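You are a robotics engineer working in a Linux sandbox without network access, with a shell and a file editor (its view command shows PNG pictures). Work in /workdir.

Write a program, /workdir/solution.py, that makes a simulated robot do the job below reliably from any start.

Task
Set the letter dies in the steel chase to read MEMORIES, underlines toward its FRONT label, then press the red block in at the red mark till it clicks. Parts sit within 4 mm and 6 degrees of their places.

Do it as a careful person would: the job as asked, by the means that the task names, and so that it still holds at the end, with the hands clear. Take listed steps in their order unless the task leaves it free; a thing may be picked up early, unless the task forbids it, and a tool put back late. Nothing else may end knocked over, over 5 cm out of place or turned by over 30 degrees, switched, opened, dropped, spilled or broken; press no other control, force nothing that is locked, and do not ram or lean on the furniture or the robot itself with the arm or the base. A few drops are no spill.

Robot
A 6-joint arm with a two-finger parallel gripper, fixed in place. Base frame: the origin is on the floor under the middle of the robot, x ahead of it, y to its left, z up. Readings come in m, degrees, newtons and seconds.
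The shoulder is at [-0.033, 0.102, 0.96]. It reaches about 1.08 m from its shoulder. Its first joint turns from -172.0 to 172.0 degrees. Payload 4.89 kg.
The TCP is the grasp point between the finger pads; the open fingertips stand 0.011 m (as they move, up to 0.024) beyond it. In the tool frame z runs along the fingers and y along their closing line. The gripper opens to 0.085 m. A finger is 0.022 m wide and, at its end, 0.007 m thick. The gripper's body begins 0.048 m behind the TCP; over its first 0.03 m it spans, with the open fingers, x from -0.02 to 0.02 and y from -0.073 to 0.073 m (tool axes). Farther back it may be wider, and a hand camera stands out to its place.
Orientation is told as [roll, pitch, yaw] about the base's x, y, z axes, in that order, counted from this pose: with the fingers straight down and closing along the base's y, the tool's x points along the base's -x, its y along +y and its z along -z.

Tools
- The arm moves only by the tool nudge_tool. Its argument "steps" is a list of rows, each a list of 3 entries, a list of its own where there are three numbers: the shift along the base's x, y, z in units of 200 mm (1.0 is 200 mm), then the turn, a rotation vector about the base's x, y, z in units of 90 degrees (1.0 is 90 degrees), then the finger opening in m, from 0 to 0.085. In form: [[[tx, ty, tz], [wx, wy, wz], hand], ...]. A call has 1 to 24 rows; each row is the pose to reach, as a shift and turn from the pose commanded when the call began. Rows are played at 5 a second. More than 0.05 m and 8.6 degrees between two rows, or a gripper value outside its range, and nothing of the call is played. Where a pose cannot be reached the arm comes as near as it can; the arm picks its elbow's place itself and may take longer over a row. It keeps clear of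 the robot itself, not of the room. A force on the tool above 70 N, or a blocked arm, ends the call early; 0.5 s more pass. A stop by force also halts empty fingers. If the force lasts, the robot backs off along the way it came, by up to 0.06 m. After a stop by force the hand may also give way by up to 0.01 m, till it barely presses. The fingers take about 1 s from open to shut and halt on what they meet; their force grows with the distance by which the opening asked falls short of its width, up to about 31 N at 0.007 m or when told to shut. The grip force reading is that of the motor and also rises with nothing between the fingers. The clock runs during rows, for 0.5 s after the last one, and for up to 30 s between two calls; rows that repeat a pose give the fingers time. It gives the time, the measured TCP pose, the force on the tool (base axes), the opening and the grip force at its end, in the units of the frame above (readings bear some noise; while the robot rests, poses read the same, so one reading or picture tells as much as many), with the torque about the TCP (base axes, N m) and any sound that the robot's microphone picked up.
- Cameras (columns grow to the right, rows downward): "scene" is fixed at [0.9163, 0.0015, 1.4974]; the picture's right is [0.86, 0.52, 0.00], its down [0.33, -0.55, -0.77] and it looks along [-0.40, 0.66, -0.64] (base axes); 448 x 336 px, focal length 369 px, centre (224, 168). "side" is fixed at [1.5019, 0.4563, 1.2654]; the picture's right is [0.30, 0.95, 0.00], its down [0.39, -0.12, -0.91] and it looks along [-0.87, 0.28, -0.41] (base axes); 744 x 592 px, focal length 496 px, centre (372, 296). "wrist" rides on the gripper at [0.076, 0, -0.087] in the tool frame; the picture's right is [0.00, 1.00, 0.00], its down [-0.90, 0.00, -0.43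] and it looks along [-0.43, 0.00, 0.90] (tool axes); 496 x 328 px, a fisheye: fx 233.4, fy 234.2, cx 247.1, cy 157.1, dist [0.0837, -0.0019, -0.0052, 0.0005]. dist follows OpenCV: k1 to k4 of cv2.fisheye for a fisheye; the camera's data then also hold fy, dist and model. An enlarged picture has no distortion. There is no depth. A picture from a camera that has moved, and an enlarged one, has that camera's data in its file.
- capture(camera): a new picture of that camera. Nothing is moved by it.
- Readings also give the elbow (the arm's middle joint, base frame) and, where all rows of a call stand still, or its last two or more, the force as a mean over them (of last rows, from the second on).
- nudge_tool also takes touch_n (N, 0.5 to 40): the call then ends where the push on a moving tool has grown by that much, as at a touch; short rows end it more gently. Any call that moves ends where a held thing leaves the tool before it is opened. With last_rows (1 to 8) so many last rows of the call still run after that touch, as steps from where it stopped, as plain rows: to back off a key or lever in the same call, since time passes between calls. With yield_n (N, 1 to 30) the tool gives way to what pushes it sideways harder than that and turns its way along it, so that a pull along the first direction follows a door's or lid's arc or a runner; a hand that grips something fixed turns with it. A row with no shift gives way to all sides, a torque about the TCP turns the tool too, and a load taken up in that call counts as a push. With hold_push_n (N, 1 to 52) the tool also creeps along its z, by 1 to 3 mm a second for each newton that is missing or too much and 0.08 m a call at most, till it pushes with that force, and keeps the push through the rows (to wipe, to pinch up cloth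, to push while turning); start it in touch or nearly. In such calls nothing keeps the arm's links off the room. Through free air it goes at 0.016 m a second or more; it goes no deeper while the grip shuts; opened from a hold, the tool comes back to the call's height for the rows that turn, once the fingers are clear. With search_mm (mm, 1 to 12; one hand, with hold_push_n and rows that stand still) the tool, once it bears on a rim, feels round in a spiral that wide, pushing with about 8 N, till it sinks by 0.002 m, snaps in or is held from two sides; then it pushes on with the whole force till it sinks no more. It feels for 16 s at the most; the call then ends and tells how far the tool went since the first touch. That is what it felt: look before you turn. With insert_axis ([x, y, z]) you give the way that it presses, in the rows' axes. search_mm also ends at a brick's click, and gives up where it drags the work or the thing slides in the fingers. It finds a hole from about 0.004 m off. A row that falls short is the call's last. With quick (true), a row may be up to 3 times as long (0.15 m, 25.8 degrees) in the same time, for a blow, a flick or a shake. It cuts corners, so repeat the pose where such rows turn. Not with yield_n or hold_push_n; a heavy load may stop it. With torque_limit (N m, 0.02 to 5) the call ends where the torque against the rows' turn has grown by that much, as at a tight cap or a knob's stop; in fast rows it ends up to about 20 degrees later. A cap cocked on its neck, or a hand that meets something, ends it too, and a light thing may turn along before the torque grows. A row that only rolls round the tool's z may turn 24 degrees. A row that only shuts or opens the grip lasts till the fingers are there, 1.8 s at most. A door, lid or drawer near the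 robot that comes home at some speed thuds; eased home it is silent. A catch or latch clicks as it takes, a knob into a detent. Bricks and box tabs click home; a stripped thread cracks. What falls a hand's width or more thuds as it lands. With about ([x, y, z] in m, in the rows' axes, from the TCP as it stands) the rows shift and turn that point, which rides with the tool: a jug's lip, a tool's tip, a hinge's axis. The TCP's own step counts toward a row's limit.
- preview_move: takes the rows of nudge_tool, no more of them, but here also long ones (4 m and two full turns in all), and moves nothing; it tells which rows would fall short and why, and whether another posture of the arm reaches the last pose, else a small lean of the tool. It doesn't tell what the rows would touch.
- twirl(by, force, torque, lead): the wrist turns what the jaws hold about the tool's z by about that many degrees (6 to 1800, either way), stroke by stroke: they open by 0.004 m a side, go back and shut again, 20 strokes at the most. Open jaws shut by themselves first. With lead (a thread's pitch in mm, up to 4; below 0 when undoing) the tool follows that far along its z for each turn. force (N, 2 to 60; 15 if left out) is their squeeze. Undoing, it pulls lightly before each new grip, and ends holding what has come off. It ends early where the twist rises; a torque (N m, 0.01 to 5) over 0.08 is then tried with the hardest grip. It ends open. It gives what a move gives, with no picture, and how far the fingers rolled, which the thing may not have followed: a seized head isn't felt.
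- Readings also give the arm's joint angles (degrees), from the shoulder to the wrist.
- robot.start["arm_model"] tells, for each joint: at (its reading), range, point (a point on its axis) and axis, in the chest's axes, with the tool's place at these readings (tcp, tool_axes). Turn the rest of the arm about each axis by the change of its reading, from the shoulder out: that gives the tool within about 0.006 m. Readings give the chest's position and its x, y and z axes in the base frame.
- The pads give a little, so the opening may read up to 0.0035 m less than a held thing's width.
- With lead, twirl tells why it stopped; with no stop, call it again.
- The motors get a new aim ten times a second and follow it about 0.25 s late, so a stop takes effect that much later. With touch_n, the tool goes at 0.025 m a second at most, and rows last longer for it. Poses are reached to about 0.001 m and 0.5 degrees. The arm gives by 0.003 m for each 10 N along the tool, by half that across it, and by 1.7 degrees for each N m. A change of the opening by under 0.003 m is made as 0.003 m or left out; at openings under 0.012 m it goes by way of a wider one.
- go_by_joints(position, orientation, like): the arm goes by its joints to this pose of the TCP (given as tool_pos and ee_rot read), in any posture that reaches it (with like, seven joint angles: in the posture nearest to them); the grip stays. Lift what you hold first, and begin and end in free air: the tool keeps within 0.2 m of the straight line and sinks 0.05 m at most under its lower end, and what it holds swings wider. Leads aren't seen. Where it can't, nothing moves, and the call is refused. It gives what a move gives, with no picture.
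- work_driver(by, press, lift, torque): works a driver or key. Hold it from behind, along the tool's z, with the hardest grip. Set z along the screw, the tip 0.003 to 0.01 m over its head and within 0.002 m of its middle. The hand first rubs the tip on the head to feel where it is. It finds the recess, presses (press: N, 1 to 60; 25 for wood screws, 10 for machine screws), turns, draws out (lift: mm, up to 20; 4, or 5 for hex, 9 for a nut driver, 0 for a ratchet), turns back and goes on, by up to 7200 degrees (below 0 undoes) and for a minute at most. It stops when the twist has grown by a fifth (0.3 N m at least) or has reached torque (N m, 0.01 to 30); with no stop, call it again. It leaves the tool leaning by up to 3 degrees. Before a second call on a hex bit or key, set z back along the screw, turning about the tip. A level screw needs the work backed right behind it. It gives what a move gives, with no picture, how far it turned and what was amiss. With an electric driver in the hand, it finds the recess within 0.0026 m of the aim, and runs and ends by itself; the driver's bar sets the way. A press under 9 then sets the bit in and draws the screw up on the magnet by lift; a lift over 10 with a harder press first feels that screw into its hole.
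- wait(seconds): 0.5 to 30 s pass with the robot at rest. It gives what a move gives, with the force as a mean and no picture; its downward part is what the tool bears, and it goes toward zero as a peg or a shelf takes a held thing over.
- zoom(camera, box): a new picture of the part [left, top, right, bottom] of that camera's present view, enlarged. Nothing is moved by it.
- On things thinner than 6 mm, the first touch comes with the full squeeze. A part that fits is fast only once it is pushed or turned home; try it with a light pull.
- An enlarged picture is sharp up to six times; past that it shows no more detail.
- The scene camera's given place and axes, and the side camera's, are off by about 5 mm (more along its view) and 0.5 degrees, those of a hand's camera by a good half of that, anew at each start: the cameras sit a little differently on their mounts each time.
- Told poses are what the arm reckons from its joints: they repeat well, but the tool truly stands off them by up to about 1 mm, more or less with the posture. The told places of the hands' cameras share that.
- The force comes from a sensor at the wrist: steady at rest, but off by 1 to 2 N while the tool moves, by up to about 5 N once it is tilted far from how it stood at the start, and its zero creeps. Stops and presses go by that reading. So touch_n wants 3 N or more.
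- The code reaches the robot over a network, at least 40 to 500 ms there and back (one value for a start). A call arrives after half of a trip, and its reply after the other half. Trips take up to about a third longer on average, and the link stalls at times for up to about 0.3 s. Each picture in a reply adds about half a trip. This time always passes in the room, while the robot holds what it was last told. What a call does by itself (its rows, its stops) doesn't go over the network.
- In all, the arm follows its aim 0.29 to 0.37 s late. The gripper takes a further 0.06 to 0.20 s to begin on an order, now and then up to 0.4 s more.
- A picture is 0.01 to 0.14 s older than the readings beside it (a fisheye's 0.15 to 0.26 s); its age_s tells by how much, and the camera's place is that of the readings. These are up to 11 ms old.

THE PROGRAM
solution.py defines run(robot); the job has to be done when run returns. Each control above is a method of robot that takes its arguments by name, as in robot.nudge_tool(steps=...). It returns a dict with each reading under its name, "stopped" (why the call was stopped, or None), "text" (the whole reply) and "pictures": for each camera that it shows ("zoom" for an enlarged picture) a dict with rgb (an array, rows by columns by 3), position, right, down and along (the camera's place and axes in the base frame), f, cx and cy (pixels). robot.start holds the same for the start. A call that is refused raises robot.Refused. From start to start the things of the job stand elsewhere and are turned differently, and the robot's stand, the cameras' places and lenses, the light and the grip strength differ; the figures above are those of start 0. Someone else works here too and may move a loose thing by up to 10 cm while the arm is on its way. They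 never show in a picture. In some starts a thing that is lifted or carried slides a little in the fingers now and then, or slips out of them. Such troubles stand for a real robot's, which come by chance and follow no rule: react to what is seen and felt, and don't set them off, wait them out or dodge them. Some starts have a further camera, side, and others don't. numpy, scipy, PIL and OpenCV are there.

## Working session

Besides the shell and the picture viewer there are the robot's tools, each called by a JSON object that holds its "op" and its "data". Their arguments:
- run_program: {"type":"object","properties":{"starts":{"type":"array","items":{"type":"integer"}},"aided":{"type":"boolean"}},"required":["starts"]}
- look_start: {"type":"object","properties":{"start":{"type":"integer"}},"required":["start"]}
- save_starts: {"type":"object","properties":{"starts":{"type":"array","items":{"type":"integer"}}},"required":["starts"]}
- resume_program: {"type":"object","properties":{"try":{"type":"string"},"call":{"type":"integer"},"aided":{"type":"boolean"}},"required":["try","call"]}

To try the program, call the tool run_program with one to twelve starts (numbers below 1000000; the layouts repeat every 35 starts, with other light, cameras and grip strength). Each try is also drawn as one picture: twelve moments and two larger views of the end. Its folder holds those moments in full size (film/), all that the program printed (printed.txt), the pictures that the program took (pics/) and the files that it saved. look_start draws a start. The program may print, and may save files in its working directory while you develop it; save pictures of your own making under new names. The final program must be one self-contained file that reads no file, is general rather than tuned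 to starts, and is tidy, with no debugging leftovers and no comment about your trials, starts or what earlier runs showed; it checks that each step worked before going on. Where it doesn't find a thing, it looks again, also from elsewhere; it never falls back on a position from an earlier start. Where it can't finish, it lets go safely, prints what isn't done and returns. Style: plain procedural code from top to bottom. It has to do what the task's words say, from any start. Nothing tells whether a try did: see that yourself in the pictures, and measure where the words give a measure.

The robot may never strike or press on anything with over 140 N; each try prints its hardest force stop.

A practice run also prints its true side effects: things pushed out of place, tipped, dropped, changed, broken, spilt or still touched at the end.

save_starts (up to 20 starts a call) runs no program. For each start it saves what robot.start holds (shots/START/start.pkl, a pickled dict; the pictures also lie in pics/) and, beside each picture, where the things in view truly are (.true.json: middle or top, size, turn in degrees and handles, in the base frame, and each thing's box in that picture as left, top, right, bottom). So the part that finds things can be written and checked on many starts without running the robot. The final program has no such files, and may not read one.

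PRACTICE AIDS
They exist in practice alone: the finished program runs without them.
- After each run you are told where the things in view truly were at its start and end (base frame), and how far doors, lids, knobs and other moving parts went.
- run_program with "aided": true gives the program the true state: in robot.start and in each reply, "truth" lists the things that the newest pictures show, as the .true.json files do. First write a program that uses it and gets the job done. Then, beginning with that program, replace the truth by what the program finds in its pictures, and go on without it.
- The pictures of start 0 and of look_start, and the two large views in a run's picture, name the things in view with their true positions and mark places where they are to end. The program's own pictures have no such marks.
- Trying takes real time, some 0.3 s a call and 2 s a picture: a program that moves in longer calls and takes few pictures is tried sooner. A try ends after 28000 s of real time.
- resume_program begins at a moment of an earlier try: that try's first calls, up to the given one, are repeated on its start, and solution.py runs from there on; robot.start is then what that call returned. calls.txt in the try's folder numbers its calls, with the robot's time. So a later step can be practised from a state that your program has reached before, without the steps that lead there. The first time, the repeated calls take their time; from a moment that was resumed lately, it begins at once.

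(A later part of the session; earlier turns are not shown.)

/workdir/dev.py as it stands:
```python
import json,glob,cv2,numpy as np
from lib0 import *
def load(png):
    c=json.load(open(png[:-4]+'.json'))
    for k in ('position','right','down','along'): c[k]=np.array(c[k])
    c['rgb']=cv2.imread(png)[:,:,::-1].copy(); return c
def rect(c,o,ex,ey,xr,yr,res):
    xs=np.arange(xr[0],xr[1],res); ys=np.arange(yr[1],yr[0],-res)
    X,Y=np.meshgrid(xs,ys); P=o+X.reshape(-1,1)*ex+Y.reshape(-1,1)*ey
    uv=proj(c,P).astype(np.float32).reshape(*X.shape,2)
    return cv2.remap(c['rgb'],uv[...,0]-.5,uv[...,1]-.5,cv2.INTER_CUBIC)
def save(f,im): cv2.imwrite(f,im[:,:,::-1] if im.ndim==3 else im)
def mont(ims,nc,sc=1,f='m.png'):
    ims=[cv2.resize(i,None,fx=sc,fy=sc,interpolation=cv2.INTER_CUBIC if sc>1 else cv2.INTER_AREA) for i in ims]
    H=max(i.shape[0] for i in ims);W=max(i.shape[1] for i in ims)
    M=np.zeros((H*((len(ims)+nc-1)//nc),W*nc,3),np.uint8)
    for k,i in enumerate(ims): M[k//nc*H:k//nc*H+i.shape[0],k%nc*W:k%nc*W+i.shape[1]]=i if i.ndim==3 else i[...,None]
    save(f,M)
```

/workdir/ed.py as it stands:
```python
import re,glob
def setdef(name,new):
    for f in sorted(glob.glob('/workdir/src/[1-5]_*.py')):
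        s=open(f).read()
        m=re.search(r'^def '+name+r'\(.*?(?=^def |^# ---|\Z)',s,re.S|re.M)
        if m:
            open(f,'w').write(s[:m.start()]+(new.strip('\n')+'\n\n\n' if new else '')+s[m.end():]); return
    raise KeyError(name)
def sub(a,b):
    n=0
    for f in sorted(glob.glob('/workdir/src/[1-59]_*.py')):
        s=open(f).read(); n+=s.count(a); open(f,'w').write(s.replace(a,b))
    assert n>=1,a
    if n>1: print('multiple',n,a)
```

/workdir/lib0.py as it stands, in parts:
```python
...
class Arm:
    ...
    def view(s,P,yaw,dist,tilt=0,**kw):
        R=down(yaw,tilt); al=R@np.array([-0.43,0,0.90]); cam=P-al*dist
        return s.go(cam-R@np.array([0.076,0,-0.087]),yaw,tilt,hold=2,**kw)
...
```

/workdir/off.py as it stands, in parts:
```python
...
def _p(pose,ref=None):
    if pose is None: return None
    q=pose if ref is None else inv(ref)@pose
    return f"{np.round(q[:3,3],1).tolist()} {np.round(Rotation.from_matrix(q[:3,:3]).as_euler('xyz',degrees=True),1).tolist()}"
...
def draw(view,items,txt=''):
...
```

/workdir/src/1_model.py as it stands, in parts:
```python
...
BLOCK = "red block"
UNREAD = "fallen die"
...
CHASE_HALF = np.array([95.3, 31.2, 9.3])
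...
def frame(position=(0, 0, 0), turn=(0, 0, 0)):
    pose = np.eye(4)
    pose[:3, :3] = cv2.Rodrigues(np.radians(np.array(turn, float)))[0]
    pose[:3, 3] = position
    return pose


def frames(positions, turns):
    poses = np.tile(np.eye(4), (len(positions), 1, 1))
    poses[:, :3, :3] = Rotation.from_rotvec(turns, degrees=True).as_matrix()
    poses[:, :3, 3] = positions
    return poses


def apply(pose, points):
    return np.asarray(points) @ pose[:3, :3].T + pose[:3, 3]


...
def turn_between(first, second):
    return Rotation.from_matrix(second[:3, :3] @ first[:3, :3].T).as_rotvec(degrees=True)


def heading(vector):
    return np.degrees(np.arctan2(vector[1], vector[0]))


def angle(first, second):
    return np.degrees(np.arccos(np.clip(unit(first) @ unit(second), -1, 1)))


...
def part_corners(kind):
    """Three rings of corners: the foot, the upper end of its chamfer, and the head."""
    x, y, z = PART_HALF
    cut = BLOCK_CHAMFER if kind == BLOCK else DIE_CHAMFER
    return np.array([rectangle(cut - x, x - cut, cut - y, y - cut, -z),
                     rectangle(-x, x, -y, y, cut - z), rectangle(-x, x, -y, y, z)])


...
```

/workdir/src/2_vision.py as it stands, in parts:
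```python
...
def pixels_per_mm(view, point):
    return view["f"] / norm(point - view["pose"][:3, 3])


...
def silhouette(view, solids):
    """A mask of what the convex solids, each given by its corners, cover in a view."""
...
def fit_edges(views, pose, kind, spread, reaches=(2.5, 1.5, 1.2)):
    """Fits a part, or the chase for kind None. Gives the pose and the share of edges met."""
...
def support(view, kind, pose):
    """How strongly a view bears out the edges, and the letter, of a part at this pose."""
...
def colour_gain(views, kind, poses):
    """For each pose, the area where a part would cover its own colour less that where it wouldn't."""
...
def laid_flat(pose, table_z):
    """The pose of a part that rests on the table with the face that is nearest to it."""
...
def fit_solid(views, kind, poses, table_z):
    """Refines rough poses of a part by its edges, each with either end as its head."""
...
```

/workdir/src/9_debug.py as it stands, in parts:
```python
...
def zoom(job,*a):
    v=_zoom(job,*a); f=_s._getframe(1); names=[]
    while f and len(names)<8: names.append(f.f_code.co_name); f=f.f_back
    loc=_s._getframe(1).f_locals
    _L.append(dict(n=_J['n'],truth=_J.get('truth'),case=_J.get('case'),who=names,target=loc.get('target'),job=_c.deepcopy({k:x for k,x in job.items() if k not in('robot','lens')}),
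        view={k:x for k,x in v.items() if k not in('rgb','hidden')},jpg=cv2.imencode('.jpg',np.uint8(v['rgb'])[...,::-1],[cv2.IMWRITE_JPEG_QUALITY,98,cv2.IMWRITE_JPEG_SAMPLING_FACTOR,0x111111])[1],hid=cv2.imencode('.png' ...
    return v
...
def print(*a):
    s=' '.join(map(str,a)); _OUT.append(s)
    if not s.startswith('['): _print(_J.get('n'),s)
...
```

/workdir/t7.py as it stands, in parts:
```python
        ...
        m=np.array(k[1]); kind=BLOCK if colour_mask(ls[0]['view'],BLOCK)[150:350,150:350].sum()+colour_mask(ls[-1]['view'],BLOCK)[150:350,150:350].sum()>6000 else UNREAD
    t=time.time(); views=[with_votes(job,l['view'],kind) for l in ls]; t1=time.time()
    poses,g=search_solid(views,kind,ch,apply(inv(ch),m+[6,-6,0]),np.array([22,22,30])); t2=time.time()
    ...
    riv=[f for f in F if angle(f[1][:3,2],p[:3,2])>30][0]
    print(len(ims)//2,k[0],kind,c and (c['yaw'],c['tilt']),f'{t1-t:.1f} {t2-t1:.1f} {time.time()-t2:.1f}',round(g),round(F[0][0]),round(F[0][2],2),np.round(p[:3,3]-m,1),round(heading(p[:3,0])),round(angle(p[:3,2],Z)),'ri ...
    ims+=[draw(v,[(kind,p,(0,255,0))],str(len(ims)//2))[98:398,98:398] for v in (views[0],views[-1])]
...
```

View /workdir/m.jpg

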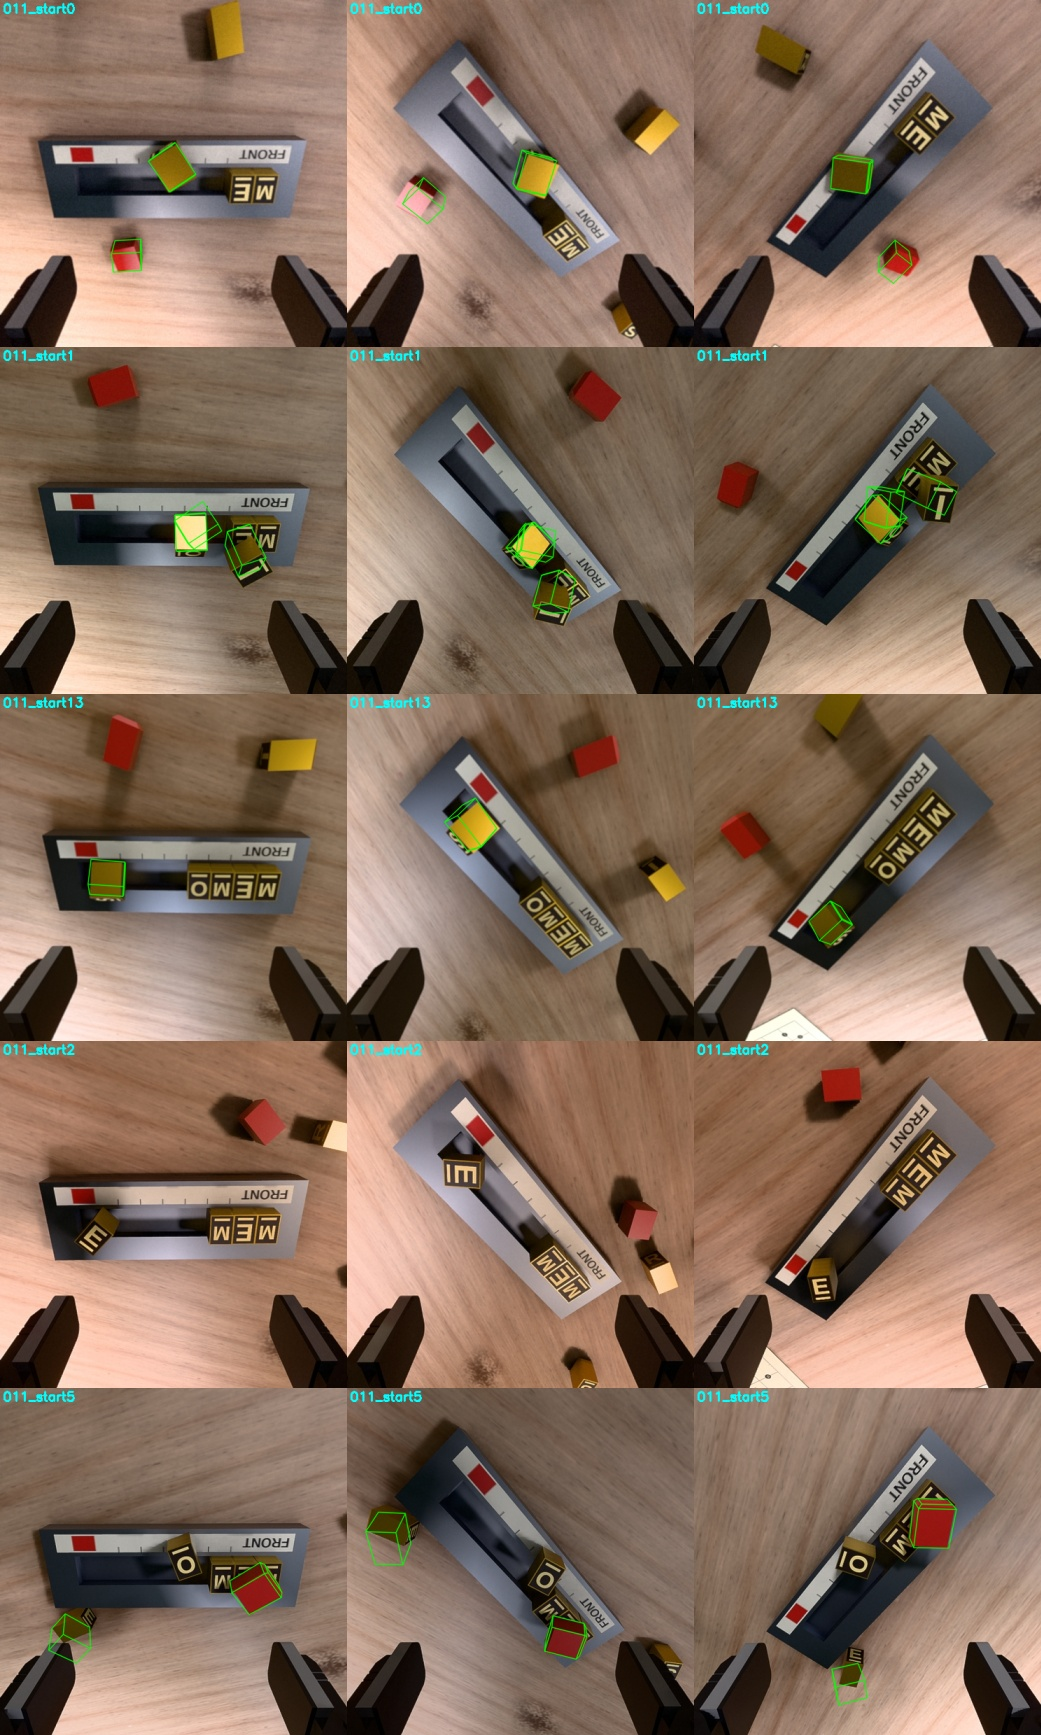

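```bash
cd /workdir && sed -i "s/^            yield l/            l['view']['depth']=0*l['view']['hidden']+FAR\n            yield l/" off.py && sed -i "s/if k not in('rgb','hidden')/if k not in('rgb','hidden','depth')/" src/9_debug.py && python3 t7.py
```

```text
0 011_start0 fallen die (150.0, 90) 1.9 1.8 0.9 480 637 0.56 [ 0.2  0.3 -0.6] 87 92 riv 573 0.58 179
1 011_start1 fallen die (49.0, 43) 1.7 1.8 0.9 279 429 0.54 [-0.3 -0.5 -1.4] -130 47 riv 313 0.23 64
2 011_start1 fallen die (-96.0, 0) 1.8 1.9 0.9 100 218 0.41 [ 0.  -0.9  0. ] 85 1 riv 122 0.27 57
3 011_start13 fallen die (-117.0, 54) 1.7 2.0 1.0 431 584 0.52 [-0.1  0.2 -1.3] -117 58 riv 502 0.48 179
4 011_start2 fallen die (107.0, 0) 1.7 1.9 0.9 112 311 0.69 [ 0.5 -0.2 -0.4] -73 0 riv 69 0.61 180
5 011_start5 fallen die (-42.0, 0) 1.5 1.9 0.9 178 339 0.55 [-0.1 -1.3  0.1] 138 1 riv 79 0.5 179
6 011_start5 fallen die (52.0, 90) 1.5 2.0 0.8 324 469 0.52 [-0.3 -1.2  0. ] -127 90 riv 390 0.53 180
7 011_start5 red block (110.0, 90) 1.5 2.0 1.0 459 641 0.63 [ 0.  -1.6 -0.8] 44 90 riv 587 0.5 178
8 009_start1 fallen die None 1.1 1.3 0.5 53 122 0.24 [-5.5  2.6 -4.6] 45 17 riv 67 0.25 163
9 009_start1 fallen die None 1.1 1.3 0.5 40 124 0.29 [-5.6 -5.1  3.5] -127 14 riv 56 0.26 166
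10 009_start1 fallen die None 1.1 1.3 0.6 62 196 0.48 [-6.3 -4.6  8.2] 50 3 riv 11 0.32 174
11 009_start1 fallen die None 1.2 1.2 0.6 37 184 0.52 [ 1.7 -4.2  0.1] -130 7 riv 129 0.37 55
12 009_start1 fallen die None 1.2 1.3 0.6 34 178 0.5 [ 2.1 -4.   2.5] 51 5 riv 129 0.33 52
13 009_start1 red block None 1.2 1.3 0.6 647 816 0.62 [ 0.4  0.6 -3. ] 14 90 riv 794 0.62 180
14 009_start11 fallen die None 1.2 1.4 0.6 98 165 0.29 [-6.3 -6.7  3.5] 28 19 riv 4 0.24 177
15 009_start11 fallen die None 1.2 1.3 0.5 109 168 0.29 [-5.9 -6.1  3.6] -143 17 riv 11 0.22 175
16 009_start11 fallen die None 1.2 1.4 0.6 96 163 0.25 [-5.1 -5.8  3.2] 29 17 riv 21 0.2 163
17 009_start11 fallen die None 1.2 1.3 0.6 104 130 0.23 [-3.4 -2.2  0. ] -139 0 riv -1 0.2 180
18 009_start29 fallen die None 1.2 1.4 0.5 -124 -51 0.27 [-15.7   1.4  -2.1] -136 7 riv -52 0.28 39
19 009_start29 fallen die None 1.2 1.3 0.5 -121 -43 0.26 [-13.2   5.4  -3.2] 49 4 riv -361 0.25 179
20 009_start29 fallen die None 1.0 1.2 0.5 25 124 0.34 [-6.  -0.9  4.3] 56 15 riv 102 0.27 39
21 009_start29 fallen die None 1.1 1.2 0.5 -127 -15 0.39 [ -7.6 -21.4  -3.9] 42 8 riv -71 0.21 35
22 009_start29 fallen die None 1.1 1.2 0.5 -120 -18 0.35 [ -9.5 -21.8  -3.2] 42 7 riv -344 0.28 179
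23 009_start29 fallen die None 1.1 1.3 0.5 -129 -53 0.31 [-10.9   3.7  -3.6] 51 6 riv -373 0.26 179
24 009_start29 fallen die None 1.1 1.3 0.5 -122 -32 0.33 [-11.5 -16.2  -2.1] -134 5 riv -366 0.28 178
25 009_start29 fallen die None 1.0 1.2 0.5 22 143 0.43 [ 1.6  0.9 -8. ] 58 0 riv 112 0.34 38
26 009_start29 fallen die None 1.1 1.2 0.5 -122 -46 0.34 [-10.4 -15.7   2. ] 45 0 riv -342 0.36 176
27 009_start29 fallen die None 1.1 1.2 0.5 -117 -33 0.3 [ -8.9 -18.7  -2.6] -130 8 riv -366 0.25 176
28 009_start29 fallen die None 1.1 1.2 0.5 -115 -28 0.34 [ -8.4 -18.1  -2.5] -130 9 riv -360 0.25 170
29 009_start29 fallen die None 1.1 1.3 0.5 -124 -11 0.37 [-13.8   5.   -4.7] -139 4 riv -77 0.2 34
30 009_start29 fallen die None 1.1 1.2 0.4 -120 -60 0.24 [-11.5 -16.5  -3.5] 49 5 riv -367 0.24 173
31 009_start29 fallen die None 1.0 1.2 0.5 -133 -67 0.25 [-11.2   6.4  -1.7] 49 6 riv -77 0.2 38
32 009_start29 fallen die None 1.1 1.2 0.5 -115 -26 0.3 [-13.3   4.8  -4.6] 41 4 riv -61 0.25 34
33 009_start29 fallen die None 1.1 1.2 0.5 -125 -30 0.32 [-13.    4.8  -4.5] 44 6 riv -358 0.27 180
34 009_start5 red block None 1.2 1.2 0.4 637 826 0.68 [ 2.6 -1.6 -3. ] 28 90 riv 791 0.56 180
35 009_start5 red block None 1.2 1.2 0.5 627 807 0.63 [-0.2 -0.9 -0.2] 10 90 riv 731 0.36 179
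36 009_start5 red block None 1.2 1.1 0.5 475 702 0.79 [ 0.4 -1.   0.9] 150 0 riv 576 0.36 180
37 010_start11 red block None 1.2 1.2 0.5 664 798 0.53 [ 1.2 -1.1 -3. ] 99 90 riv 793 0.55 180
38 010_start11 red block None 1.2 1.2 0.5 646 824 0.62 [-0.1 -0.9  1.4] -86 90 riv 750 0.38 180
39 010_start11 red block None 1.2 1.2 0.5 506 729 0.77 [-0.2  0.1 -0.1] -30 0 riv 615 0.37 180
40 010_start13 red block None 1.2 1.2 0.5 668 836 0.66 [ 2.1  1.2 -3. ] 68 90 riv 807 0.62 180
41 010_start13 red block None 1.2 1.2 0.4 482 663 0.68 [-0.6 -0.2  1. ] -14 0 riv 574 0.38 180
42 010_start14 red block None 1.2 1.2 0.4 629 810 0.64 [ 0.1  0.9 -3. ] -138 90 riv 734 0.37 180
43 010_start14 red block None 1.2 1.2 0.5 506 707 0.7 [-1.2 -0.  -1.9] -30 0 riv 605 0.35 180
44 010_start14 red block None 1.2 1.3 0.5 525 747 0.78 [-0.3 -0.2  0. ] -60 0 riv 648 0.44 180
45 010_start14 red block None 1.2 1.2 0.5 421 522 0.42 [-0.6  6.  -6.6] -110 53 riv 503 0.35 166
46 010_start14 red block None 1.1 1.2 0.5 430 565 0.53 [ 1.3  3.7 -9.5] -134 63 riv 543 0.47 173
47 010_start14 red block None 1.2 1.2 0.5 416 528 0.48 [  1.8   3.4 -10.2] 37 108 riv 518 0.42 168
48 010_start14 red block None 1.2 1.2 0.5 428 530 0.41 [ 1.4  4.2 -9.9] -130 109 riv 519 0.47 161
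49 010_start14 red block None 1.2 1.2 0.6 423 521 0.4 [ 0.5  4.1 -7.6] 68 59 riv 519 0.46 168
50 010_start14 red block None 1.2 1.3 0.5 431 559 0.48 [ -1.    6.1 -10. ] 45 109 riv 549 0.44 173
51 010_start14 red block None 1.1 1.1 0.5 422 536 0.44 [ 0.1  6.1 -9. ] 57 60 riv 529 0.4 165
52 010_start14 red block None 1.1 1.1 0.5 426 541 0.44 [-1.   6.2 -8. ] -105 59 riv 529 0.39 166
53 010_start14 red block None 1.2 1.3 0.6 419 535 0.46 [ 1.3  3.  -8.8] -141 107 riv 523 0.42 172
54 010_start14 red block None 1.3 1.3 0.6 417 545 0.5 [-0.9  5.6 -9.6] 33 107 riv 523 0.45 160
55 010_start14 red block None 1.3 1.3 0.5 522 736 0.75 [ 0.3  3.8 -5.4] -45 0 riv 634 0.41 180
56 010_start14 red block None 1.3 1.2 0.5 522 765 0.85 [-0.8 -0.1  0.1] -59 0 riv 636 0.42 180
57 010_start14 red block None 1.2 1.2 0.5 420 588 0.59 [-2.7  1.6 -2.1] 133 10 riv 559 0.48 109
58 010_start14 red block None 1.2 1.2 0.6 428 649 0.78 [-1.   0.1 -2.7] -48 10 riv 560 0.5 179
59 010_start2 red block None 1.2 1.2 0.5 515 706 0.66 [-0.2 -0.9  2. ] 127 0 riv 668 0.53 180
60 010_start29 fallen die None 1.1 1.2 0.5 500 658 0.59 [-1.4  0.1  0. ] 149 90 riv 604 0.54 179
61 010_start29 fallen die None 1.1 1.2 0.5 614 745 0.55 [-0.7 -0.1 -3. ] -169 90 riv 697 0.41 167
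62 010_start29 red block None 1.2 1.2 0.5 658 843 0.74 [ 2.1 -0.6 -3. ] 116 90 riv 814 0.66 180
63 010_start33 fallen die None 1.1 1.2 0.5 574 695 0.51 [-2.5  0.3 -3. ] -128 90 riv 668 0.53 180
64 010_start33 red block None 1.2 1.3 0.5 316 498 0.65 [-3.5  0.2  2. ] -21 0 riv 479 0.57 180
65 011_start0 red block None 1.2 1.2 0.6 446 702 0.88 [-3.4 -0.4  2. ] -40 0 riv 582 0.47 180
66 011_start1 red block None 1.3 1.3 0.6 645 829 0.68 [ 0.9  0.2 -3. ] -145 90 riv 790 0.59 180
67 011_start13 red block None 1.2 1.3 0.6 671 855 0.73 [ 1.2 -0.2 -3. ] 103 90 riv 820 0.66 180
68 011_start2 red block None 1.3 1.3 0.5 514 736 0.76 [-0.9 -0.4  2. ] 127 0 riv 639 0.43 180
69 011_start5 red block None 1.3 1.3 0.5 640 797 0.58 [ 0.8 -2.1 -3.7] 144 97 riv 792 0.57 173
```

```bash
cd /workdir && python3 - <<'E'
s=open('t7.py').read()
s=s.replace("    t=time.time(); views=","    if not c and (kind!=BLOCK and k[0]<'010' or k[0]=='010_start14' and 3<sum(1 for q in list(C)[:list(C).index(k)] if q[0]==k[0])<13): continue\n    t=time.time(); views=")
s=s[:s.index("    print(len(ims)")]+'''    OUT.append((k[0],kind,views,poses,ch,m))
pickle.dump([(a,b,[dict(v,rgb=np.uint8(v['rgb']),hidden=np.uint8(v['hidden'])) for v in vs],*r) for a,b,vs,*r in OUT],open('solids.pkl','wb'))
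'''
open('t7b.py','w').write(s.replace("ims=[];","OUT=[];"))
E
python3 t7b.py; cat > t9.py <<'E'
exec(open('off.py').read())
ims=[]
for i,(run,kind,views,poses,ch,m) in enumerate(pickle.load(open('solids.pkl','rb'))):
    if kind!=BLOCK: continue
    views=[dict(v,rgb=np.float32(v['rgb']),hidden=np.float32(v['hidden'])) for v in views]
    F=fit_solid(views,kind,poses,ch[2,3]); p=F[0][1]
    riv=[f for f in F if angle(f[1][:3,2],p[:3,2])>30][0]
    def ms(f):
        q=f[1]
        return np.array([f[0]-300*f[2],100*f[2],100*np.mean([support(v,kind,q) for v in views]),np.mean([(silhouette(v,[apply(q,part_corners(kind))])*v['votes']).sum()/pixels_per_mm(v,q[:3,3])**2 for v in views])])
    print(i,run,round(angle(p[:3,2],Z)),np.round(ms(F[0])-ms(riv)))
    if angle(p[:3,2],Z)>5 or F[0][0]-riv[0]<50: ims+=[draw(v,[(kind,p,(0,255,0))] if j else [],str(i))[128:368,128:368] for j,v in enumerate((views[0],views[0],views[-1]))]
mont(ims,6,.9,'m.jpg')
E
python3 t9.py
```

```text
7 011_start5 90 [17. 12. 15. 16.]
8 009_start1 90 [ 23.  -0. -17.  11.]
9 009_start5 90 [-1. 12. 19.  3.]
10 009_start5 90 [-6. 27. 63. 14.]
11 009_start5 0 [-2. 43. 81.  6.]
12 010_start11 90 [11. -2. 13. 25.]
13 010_start11 90 [ 1. 24. 59. 14.]
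14 010_start11 0 [-4. 39. 87.  9.]
15 010_start13 90 [19.  3. 22. 26.]
16 010_start13 0 [-3. 31. 87.  9.]
17 010_start14 90 [-2. 26. 44. 14.]
18 010_start14 0 [-4. 35. 81. 10.]
19 010_start14 0 [-2. 34. 90.  9.]
20 010_start14 53 [-3.  7. 16. 11.]
21 010_start14 0 [ 1. 34. 97. 17.]
22 010_start14 0 [-0. 43. 97. 15.]
23 010_start14 10 [-3. 11. 35. -5.]
24 010_start14 10 [ 5. 28. 40.  7.]
25 010_start2 0 [-1. 13. 59. -3.]
28 010_start29 90 [ 5.  8. 24. 32.]
30 010_start33 0 [-7.  9. 69. -6.]
31 011_start0 0 [-4. 41. 80.  3.]
32 011_start1 90 [12.  9.  5. 27.]
33 011_start13 90 [13.  7. 19. 29.]
34 011_start2 0 [-1. 33. 87.  6.]
35 011_start5 97 [-0.  2. -9.  5.]
```

View /workdir/m.jpg

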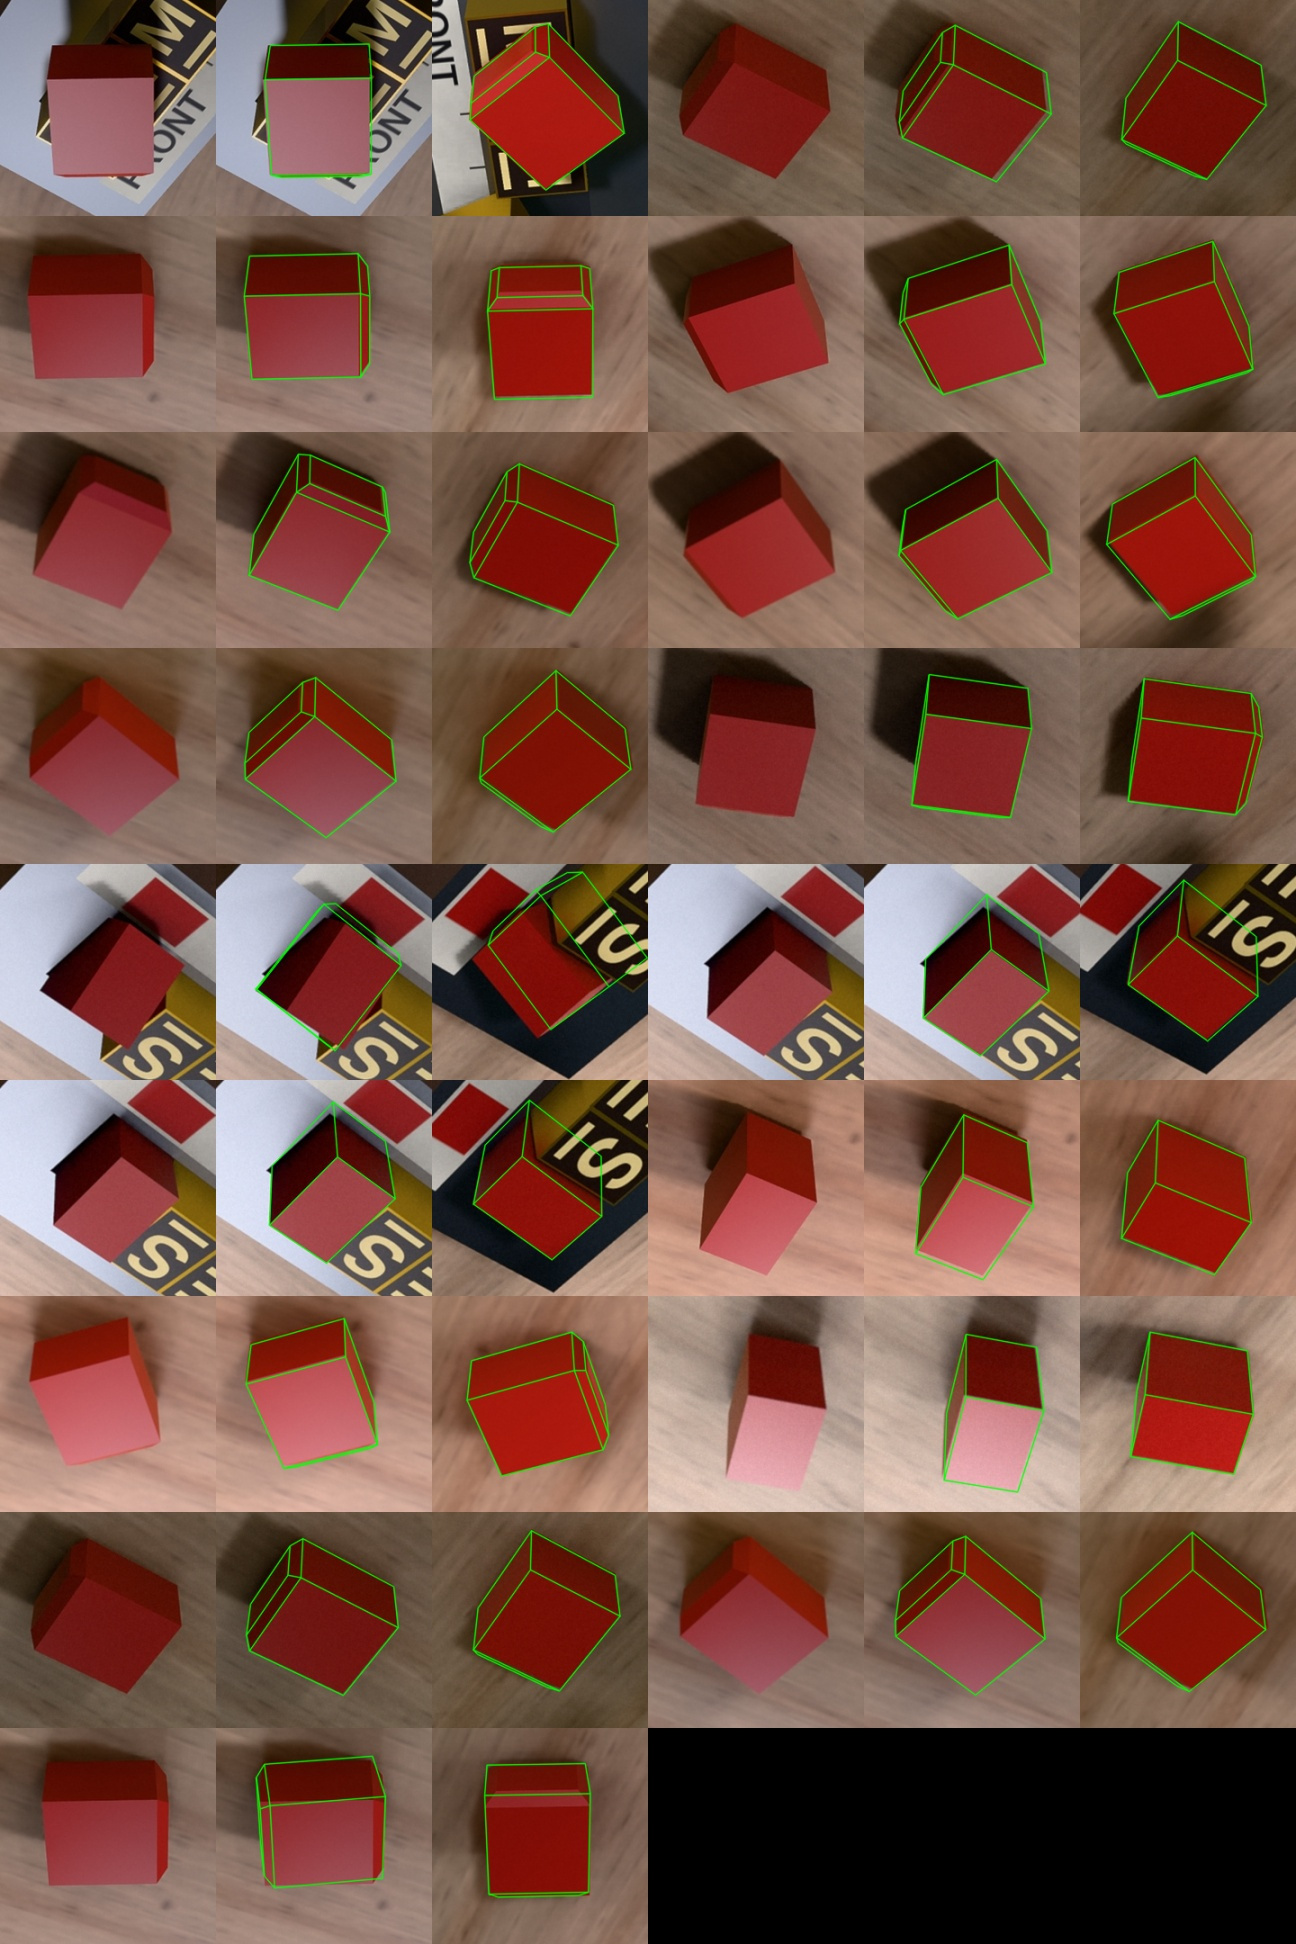

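```bash
cd /workdir && cat > e2.py <<'E'
from ed import *
setdef('search_solid','''
def search_solid(views, kind, chase, middle, half):
    """Poses, best first, that explain most of a kind's colour in a box of the chase's frame."""
    def rated(poses):
        places = np.clip(poses[:, :3, 3], middle - half, middle + half)
        on_top = (np.abs(places[:, :2]) < CHASE_HALF[:2]).all(axis=1)
        places[:, 2] = np.where(on_top, np.clip(places[:, 2], 15, 49), np.clip(places[:, 2], 7, 19))
        poses[:, :3, 3] = places
        return poses, colour_gain(views, kind, chase @ poses)

    def climbed(poses, steps):
        poses, gains = rated(poses)
        for step in steps:
            shifts, turns = chance.normal(0, step, (2, len(poses), 3))
            tried, values = rated(poses @ frames(shifts, 6 * turns))
            poses[values > gains], gains = tried[values > gains], np.maximum(values, gains)
        return poses[np.argsort(-gains)], gains.max()

    chance = np.random.default_rng(0)
    shifts, turns = chance.uniform(-1, 1, (2, 5000, 3))
    poses, _ = climbed(frames(middle + half * shifts, 150 * turns), [])
    poses, _ = climbed(poses[:250], np.linspace(3, 1.5, 30))
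    poses, _ = climbed(poses[:60], np.linspace(1.5, 0.5, 40))
    # The part's sides are so alike that any of them may have been taken for another.
    quarter_turns = frames(np.zeros((24, 3)), Rotation.create_group("O").as_rotvec(degrees=True))
    return climbed(np.concatenate(poses[:3, None] @ quarter_turns), np.linspace(1, 0.3, 50))
''')
setdef('fit_solid','''
def fit_solid(views, kind, poses, table_z):
    """Refines rough poses of a part by its edges. Gives the best with its share of edges met."""
    fits = []
    for pose in poses:
        flat, spread = laid_flat(pose, table_z), np.array([2, 2, 2, 6, 6, 6])
        if norm(turn_between(pose, flat)) < 18 and abs((pose - flat)[2, 3]) < 5:
            up = np.abs(flat[2, :3]).round()
            pose, spread = flat, spread * np.append(1 - up, up)
        pose, met = fit_edges(views, pose, kind, spread, (2, 1.2, 0.8))
        solid, box = apply(pose, part_corners(kind)), apply(pose, part_corners(UNREAD))
        cut = np.mean([(view["votes"] * (silhouette(view, [box]) > silhouette(view, [solid]))).sum()
               / pixels_per_mm(view, pose[:3, 3]) ** 2 for view in views])
        full = np.mean([(view["votes"] * silhouette(view, [solid])).sum()
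               / pixels_per_mm(view, pose[:3, 3]) ** 2 for view in views])
        fits.append((np.array([colour_gain(views, kind, pose[None])[0], 100 * met, 100*np.mean([support(v,kind,pose) for v in views]), -cut, full]), pose, met))
    return fits
''')
E
python3 e2.py; cat > t9.py <<'E'
exec(open('off.py').read())
R=[]
for i,(run,kind,views,poses,ch,m) in enumerate(pickle.load(open('solids.pkl','rb'))):
    views=[dict(v,rgb=np.float32(v['rgb']),hidden=np.float32(v['hidden'])) for v in views]
    t=time.time(); poses,g=search_solid(views,kind,ch,apply(inv(ch),m+[6,-6,0]),np.array([22,22,30]))
    R.append((run,kind,m,fit_solid(views,kind,poses,ch[2,3])))
print(time.time()-t)
pickle.dump(R,open('fits.pkl','wb'))
E
python3 t9.py; cat > t10.py <<'E'
exec(open('off.py').read())
W=np.array(eval(sys.argv[1]))
for i,(run,kind,m,F) in enumerate(pickle.load(open('fits.pkl','rb'))):
    F.sort(key=lambda f:-f[0]@W); p=F[0][1]
    riv=[f for f in F if angle(f[1][:3,2],p[:3,2])>25 or 25<angle(f[1][:3,0],p[:3,0])<155][0]
    print(i,run,kind[:3],np.round(p[:3,3]-m).tolist(),round(angle(p[:3,2],Z)),round(heading(p[:3,2])),'|',round(angle(riv[1][:3,2],p[:3,2])),np.round(F[0][0]-riv[0]).astype(int).tolist(),round((F[0][0]-riv[0])@W),round(F[0][2],2))
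E
python3 t10.py "[1,1,1,2,0]"
```

```text
3.164112091064453
0 011_start0 fal [-663.0, -572.0, -761.0] 100 -57 | 160 [0, 0, 0, 0, 0] 0 0.0
1 011_start1 fal [-773.0, -551.0, -762.0] 51 92 | 3 [0, 0, 0, 0, 0] 0 0.0
2 011_start1 fal [-786.0, -573.0, -760.0] 2 98 | 12 [0, 0, 0, 0, 0] 0 0.0
3 011_start13 fal [-759.0, -543.0, -763.0] 60 88 | 1 [0, 0, 0, 0, 0] 0 0.0
4 011_start2 fal [-755.0, -433.0, -760.0] 1 -86 | 7 [0, 0, 0, 0, 0] 0 0.0
5 011_start5 fal [-660.0, -492.0, -761.0] 2 -40 | 3 [0, 0, 0, 0, 0] 0 0.0
6 011_start5 fal [-669.0, -376.0, -764.0] 92 -154 | 108 [0, 0, 0, 0, 0] 0 0.0
7 011_start5 red [-702.0, -524.0, -763.0] 100 35 | 177 [0, 0, 0, 0, 0] 0 0.0
8 009_start1 red [-690.0, -536.0, -764.0] 90 -3 | 180 [0, 0, 0, 0, 0] 0 0.0
9 009_start5 red [-528.0, -277.0, -766.0] 97 40 | 180 [0, 0, 0, 0, 0] 0 0.0
10 009_start5 red [-599.0, -521.0, -762.0] 93 -102 | 176 [0, 0, 0, 0, 0] 0 0.0
11 009_start5 red [-598.0, -518.0, -761.0] 87 127 | 176 [0, 0, 0, 0, 0] 0 0.0
12 010_start11 red [-649.0, -482.0, -764.0] 94 113 | 178 [0, 0, 0, 0, 0] 0 0.0
13 010_start11 red [-668.0, -707.0, -760.0] 94 -83 | 178 [0, 0, 0, 0, 0] 0 0.0
14 010_start11 red [-670.0, -706.0, -761.0] 96 -53 | 180 [0, 0, 0, 0, 0] 0 0.0
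15 010_start13 red [-696.0, -515.0, -765.0] 91 147 | 178 [0, 0, 0, 0, 0] 0 0.0
16 010_start13 red [-733.0, -593.0, -760.0] 93 -77 | 179 [0, 0, 0, 0, 0] 0 0.0
17 010_start14 red [-645.0, -639.0, -762.0] 85 -60 | 179 [0, 0, 0, 0, 0] 0 0.0
18 010_start14 red [-668.0, -703.0, -760.0] 96 -67 | 178 [0, 0, 0, 0, 0] 0 0.0
19 010_start14 red [-666.0, -702.0, -758.0] 3 65 | 178 [0, 0, 0, 0, 0] 0 0.0
20 010_start14 red [-764.0, -598.0, -763.0] 63 91 | 176 [0, 0, 0, 0, 0] 0 0.0
21 010_start14 red [-670.0, -698.0, -764.0] 2 78 | 178 [0, 0, 0, 0, 0] 0 0.0
22 010_start14 red [-668.0, -702.0, -757.0] 179 127 | 177 [0, 0, 0, 0, 0] 0 0.0
23 010_start14 red [-768.0, -596.0, -764.0] 73 94 | 85 [0, 0, 0, 0, 0] 0 0.0
24 010_start14 red [-766.0, -601.0, -761.0] 166 120 | 179 [0, 0, 0, 0, 0] 0 0.0
25 010_start2 red [-681.0, -406.0, -760.0] 94 -111 | 179 [0, 0, 0, 0, 0] 0 0.0
26 010_start29 fal [-322.0, -377.0, -761.0] 100 95 | 176 [0, 0, 0, 0, 0] 0 0.0
27 010_start29 fal [-610.0, -220.0, -765.0] 104 58 | 176 [0, 0, 0, 0, 0] 0 0.0
28 010_start29 red [-960.0, -169.0, -765.0] 82 -62 | 176 [0, 0, 0, 0, 0] 0 0.0
29 010_start33 fal [-630.0, -732.0, -765.0] 92 -29 | 168 [0, 0, 0, 0, 0] 0 0.0
30 010_start33 red [-607.0, -581.0, -760.0] 94 -83 | 178 [0, 0, 0, 0, 0] 0 0.0
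31 011_start0 red [-628.0, -448.0, -759.0] 176 -138 | 180 [0, 0, 0, 0, 0] 0 0.0
32 011_start1 red [-691.0, -536.0, -765.0] 90 178 | 177 [0, 0, 0, 0, 0] 0 0.0
33 011_start13 red [-697.0, -516.0, -765.0] 88 -33 | 175 [0, 0, 0, 0, 0] 0 0.0
34 011_start2 red [-682.0, -405.0, -759.0] 87 70 | 85 [0, 0, 0, 0, 0] 0 0.0
35 011_start5 red [-531.0, -277.0, -766.0] 101 41 | 178 [0, 0, 0, 0, 0] 0 0.0
```

```bash
cd /workdir && python3 - <<'E'
from ed import *
sub('''    return climbed(np.concatenate(poses[:3, None] @ quarter_turns), np.linspace(1, 0.3, 50))''','''    poses, gain = climbed(np.concatenate(poses[:3, None] @ quarter_turns), np.linspace(1, 0.3, 50))
    return chase @ poses, gain''')
E
python3 t9.py; python3 t10.py "[1,1,1,2,0]" | sed 's/\.0\b//g; s/_start/ /'
```

```text
3.233747959136963
0 011 0 fal [0, 0, -1] 92 -97 | 179 [71, -5, 4, 0, 3] 70 0.55
1 011 1 fal [-0, -1, -1] 47 50 | 12 [38, 30, 94, 0, 9] 161 0.55
2 011 1 fal [-0, -1, -0] 1 89 | 10 [49, 11, 81, 0, -4] 141 0.42
3 011 13 fal [-0, 0, -1] 58 63 | 178 [63, 9, 2, 0, 0] 74 0.52
4 011 2 fal [1, -0, -0] 0 -57 | 9 [42, 44, 104, 0, 64] 190 0.69
5 011 5 fal [-0, -1, 0] 1 -22 | 2 [70, 25, 97, 0, 33] 192 0.55
6 011 5 fal [-0, -1, 0] 90 143 | 180 [83, -5, -1, 0, 2] 77 0.49
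7 011 5 red [0, -2, -1] 90 -27 | 178 [16, 13, 15, -3, 16] 38 0.63
8 009 1 red [1, -0, -3] 90 137 | 180 [0, 2, 14, 0, 29] 17 0.65
9 009 5 red [3, -2, -3] 90 -23 | 180 [-1, 13, 17, 1, 3] 32 0.68
10 009 5 red [-0, -1, -0] 90 -165 | 180 [-6, 31, 63, 9, 13] 105 0.63
11 009 5 red [0, -1, 1] 0 -81 | 90 [15, 49, 64, -11, 37] 107 0.79
12 010 11 red [1, -1, -3] 90 48 | 180 [7, 0, 12, -8, 23] 3 0.53
13 010 11 red [-0, -1, 1] 90 -150 | 180 [8, 23, 49, 3, 19] 86 0.62
14 010 11 red [-0, 0, -0] 0 173 | 90 [29, 44, 76, -13, 44] 122 0.76
15 010 13 red [2, 1, -3] 90 119 | 180 [19, 3, 22, -3, 26] 38 0.66
16 010 13 red [-1, -0, 1] 0 -16 | 90 [3, 37, 77, -6, 47] 105 0.69
17 010 14 red [0, 1, -3] 90 -108 | 180 [-3, 30, 38, 10, 7] 84 0.64
18 010 14 red [-1, -0, -2] 0 135 | 90 [29, 36, 67, -4, 41] 124 0.71
19 010 14 red [-0, -0, 0] 0 -46 | 180 [-2, 33, 90, 9, 10] 138 0.77
20 010 14 red [-1, 4, -2] 37 -133 | 84 [-21, 22, 38, -2, 17] 35 0.55
21 010 14 red [0, 4, -5] 0 -175 | 90 [68, 29, 68, -11, 38] 142 0.74
22 010 14 red [-1, -0, 0] 0 9 | 90 [39, 46, 84, -9, 52] 151 0.85
23 010 14 red [-3, 2, -2] 11 -134 | 71 [-3, 18, 25, 7, -1] 53 0.62
24 010 14 red [-1, 0, -3] 10 -136 | 94 [9, 45, 23, -4, 16] 68 0.79
25 010 2 red [-0, -1, 2] 0 -31 | 180 [-1, 12, 59, -1, -4] 68 0.66
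26 010 29 fal [-1, 0, 0] 90 -121 | 179 [38, 4, -5, 0, 5] 37 0.58
27 010 29 fal [-0, 0, -4] 101 -157 | 179 [35, 2, 1, 0, 1] 38 0.42
28 010 29 red [2, -1, -3] 90 -96 | 180 [6, 7, 24, -2, 33] 33 0.73
29 010 33 fal [-3, 0, -3] 90 -54 | 180 [32, -1, -9, 0, 2] 22 0.51
30 010 33 red [-4, 0, 2] 0 16 | 180 [-9, 13, 65, -4, -6] 61 0.65
31 011 0 red [-3, -0, 2] 0 67 | 180 [-4, 41, 80, 3, 3] 123 0.88
32 011 1 red [1, 0, -3] 90 137 | 180 [17, 10, 4, -3, 29] 25 0.69
33 011 13 red [1, -0, -3] 90 119 | 180 [8, 11, 20, -2, 27] 35 0.74
34 011 2 red [-1, -0, 2] 0 55 | 90 [17, 42, 75, -6, 36] 123 0.75
35 011 5 red [-0, -2, -3] 90 -24 | 179 [0, 5, 12, -1, 2] 16 0.56
```

```bash
cd /workdir && python3 t10.py "[1,1,1,0,1]" | sed 's/\.0\b//g; s/_start/ /' | awk '{print $1,$8,$9,$(NF-1)}' | paste -sd'|'; python3 - <<'E'
exec(open('off.py').read())
R=pickle.load(open('fits.pkl','rb')); S=pickle.load(open('solids.pkl','rb')); W=np.array([1,1,1,0,1]); ims=[]
for i in (20,27):
    F=sorted(R[i][3],key=lambda f:-f[0]@W); print([(round(f[0]@W),round(angle(f[1][:3,2],Z))) for f in F[:12]], _p(F[0][1],S[i][4]))
    ims+=[draw(v,[(R[i][1],F[0][1],(0,255,0))],str(i))[108:388,108:388] for v in S[i][2]]
mont(ims,6,.9,'m.jpg')
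E
```

```text
0 92 -97 73|1 47 50 114|2 1 63 56|3 58 62 77|4 0 -57 228|5 1 -22 225|6 90 143 79|7 90 -27 58|8 90 137 45|9 90 -23 32|10 90 -165 101|11 0 -81 128|12 90 48 43|13 90 -150 97|14 0 173 131|15 90 119 71|16 0 -16 124|17 90 -108 71|18 0 135 123|19 0 -46 130|20 37 -133 56|21 0 -175 150|22 0 9 156|23 11 -134 40|24 10 -136 82|25 0 -31 66|26 90 -121 42|27 101 -157 39|28 90 -96 68|29 90 -54 24|30 0 -26 63|31 0 67 119|32 90 137 60|33 90 119 65|34 0 55 124|35 90 -24 19
[(1068, 37), (1048, 30), (1041, 28), (1041, 29), (1012, 121), (969, 66), (967, 63), (964, 29), (963, 65), (952, 120), (948, 155), (947, 157)] [64.1, -3.2, 25.0] [37.4, 1.9, 2.2]
[(1479, 101), (1453, 90), (1451, 90), (1451, 90), (1450, 90), (1450, 90), (1441, 78), (1410, 90), (1409, 90), (1408, 90), (1408, 90), (1403, 90)] [17.4, 142.2, 7.4] [179.6, -78.6, 57.6]
```

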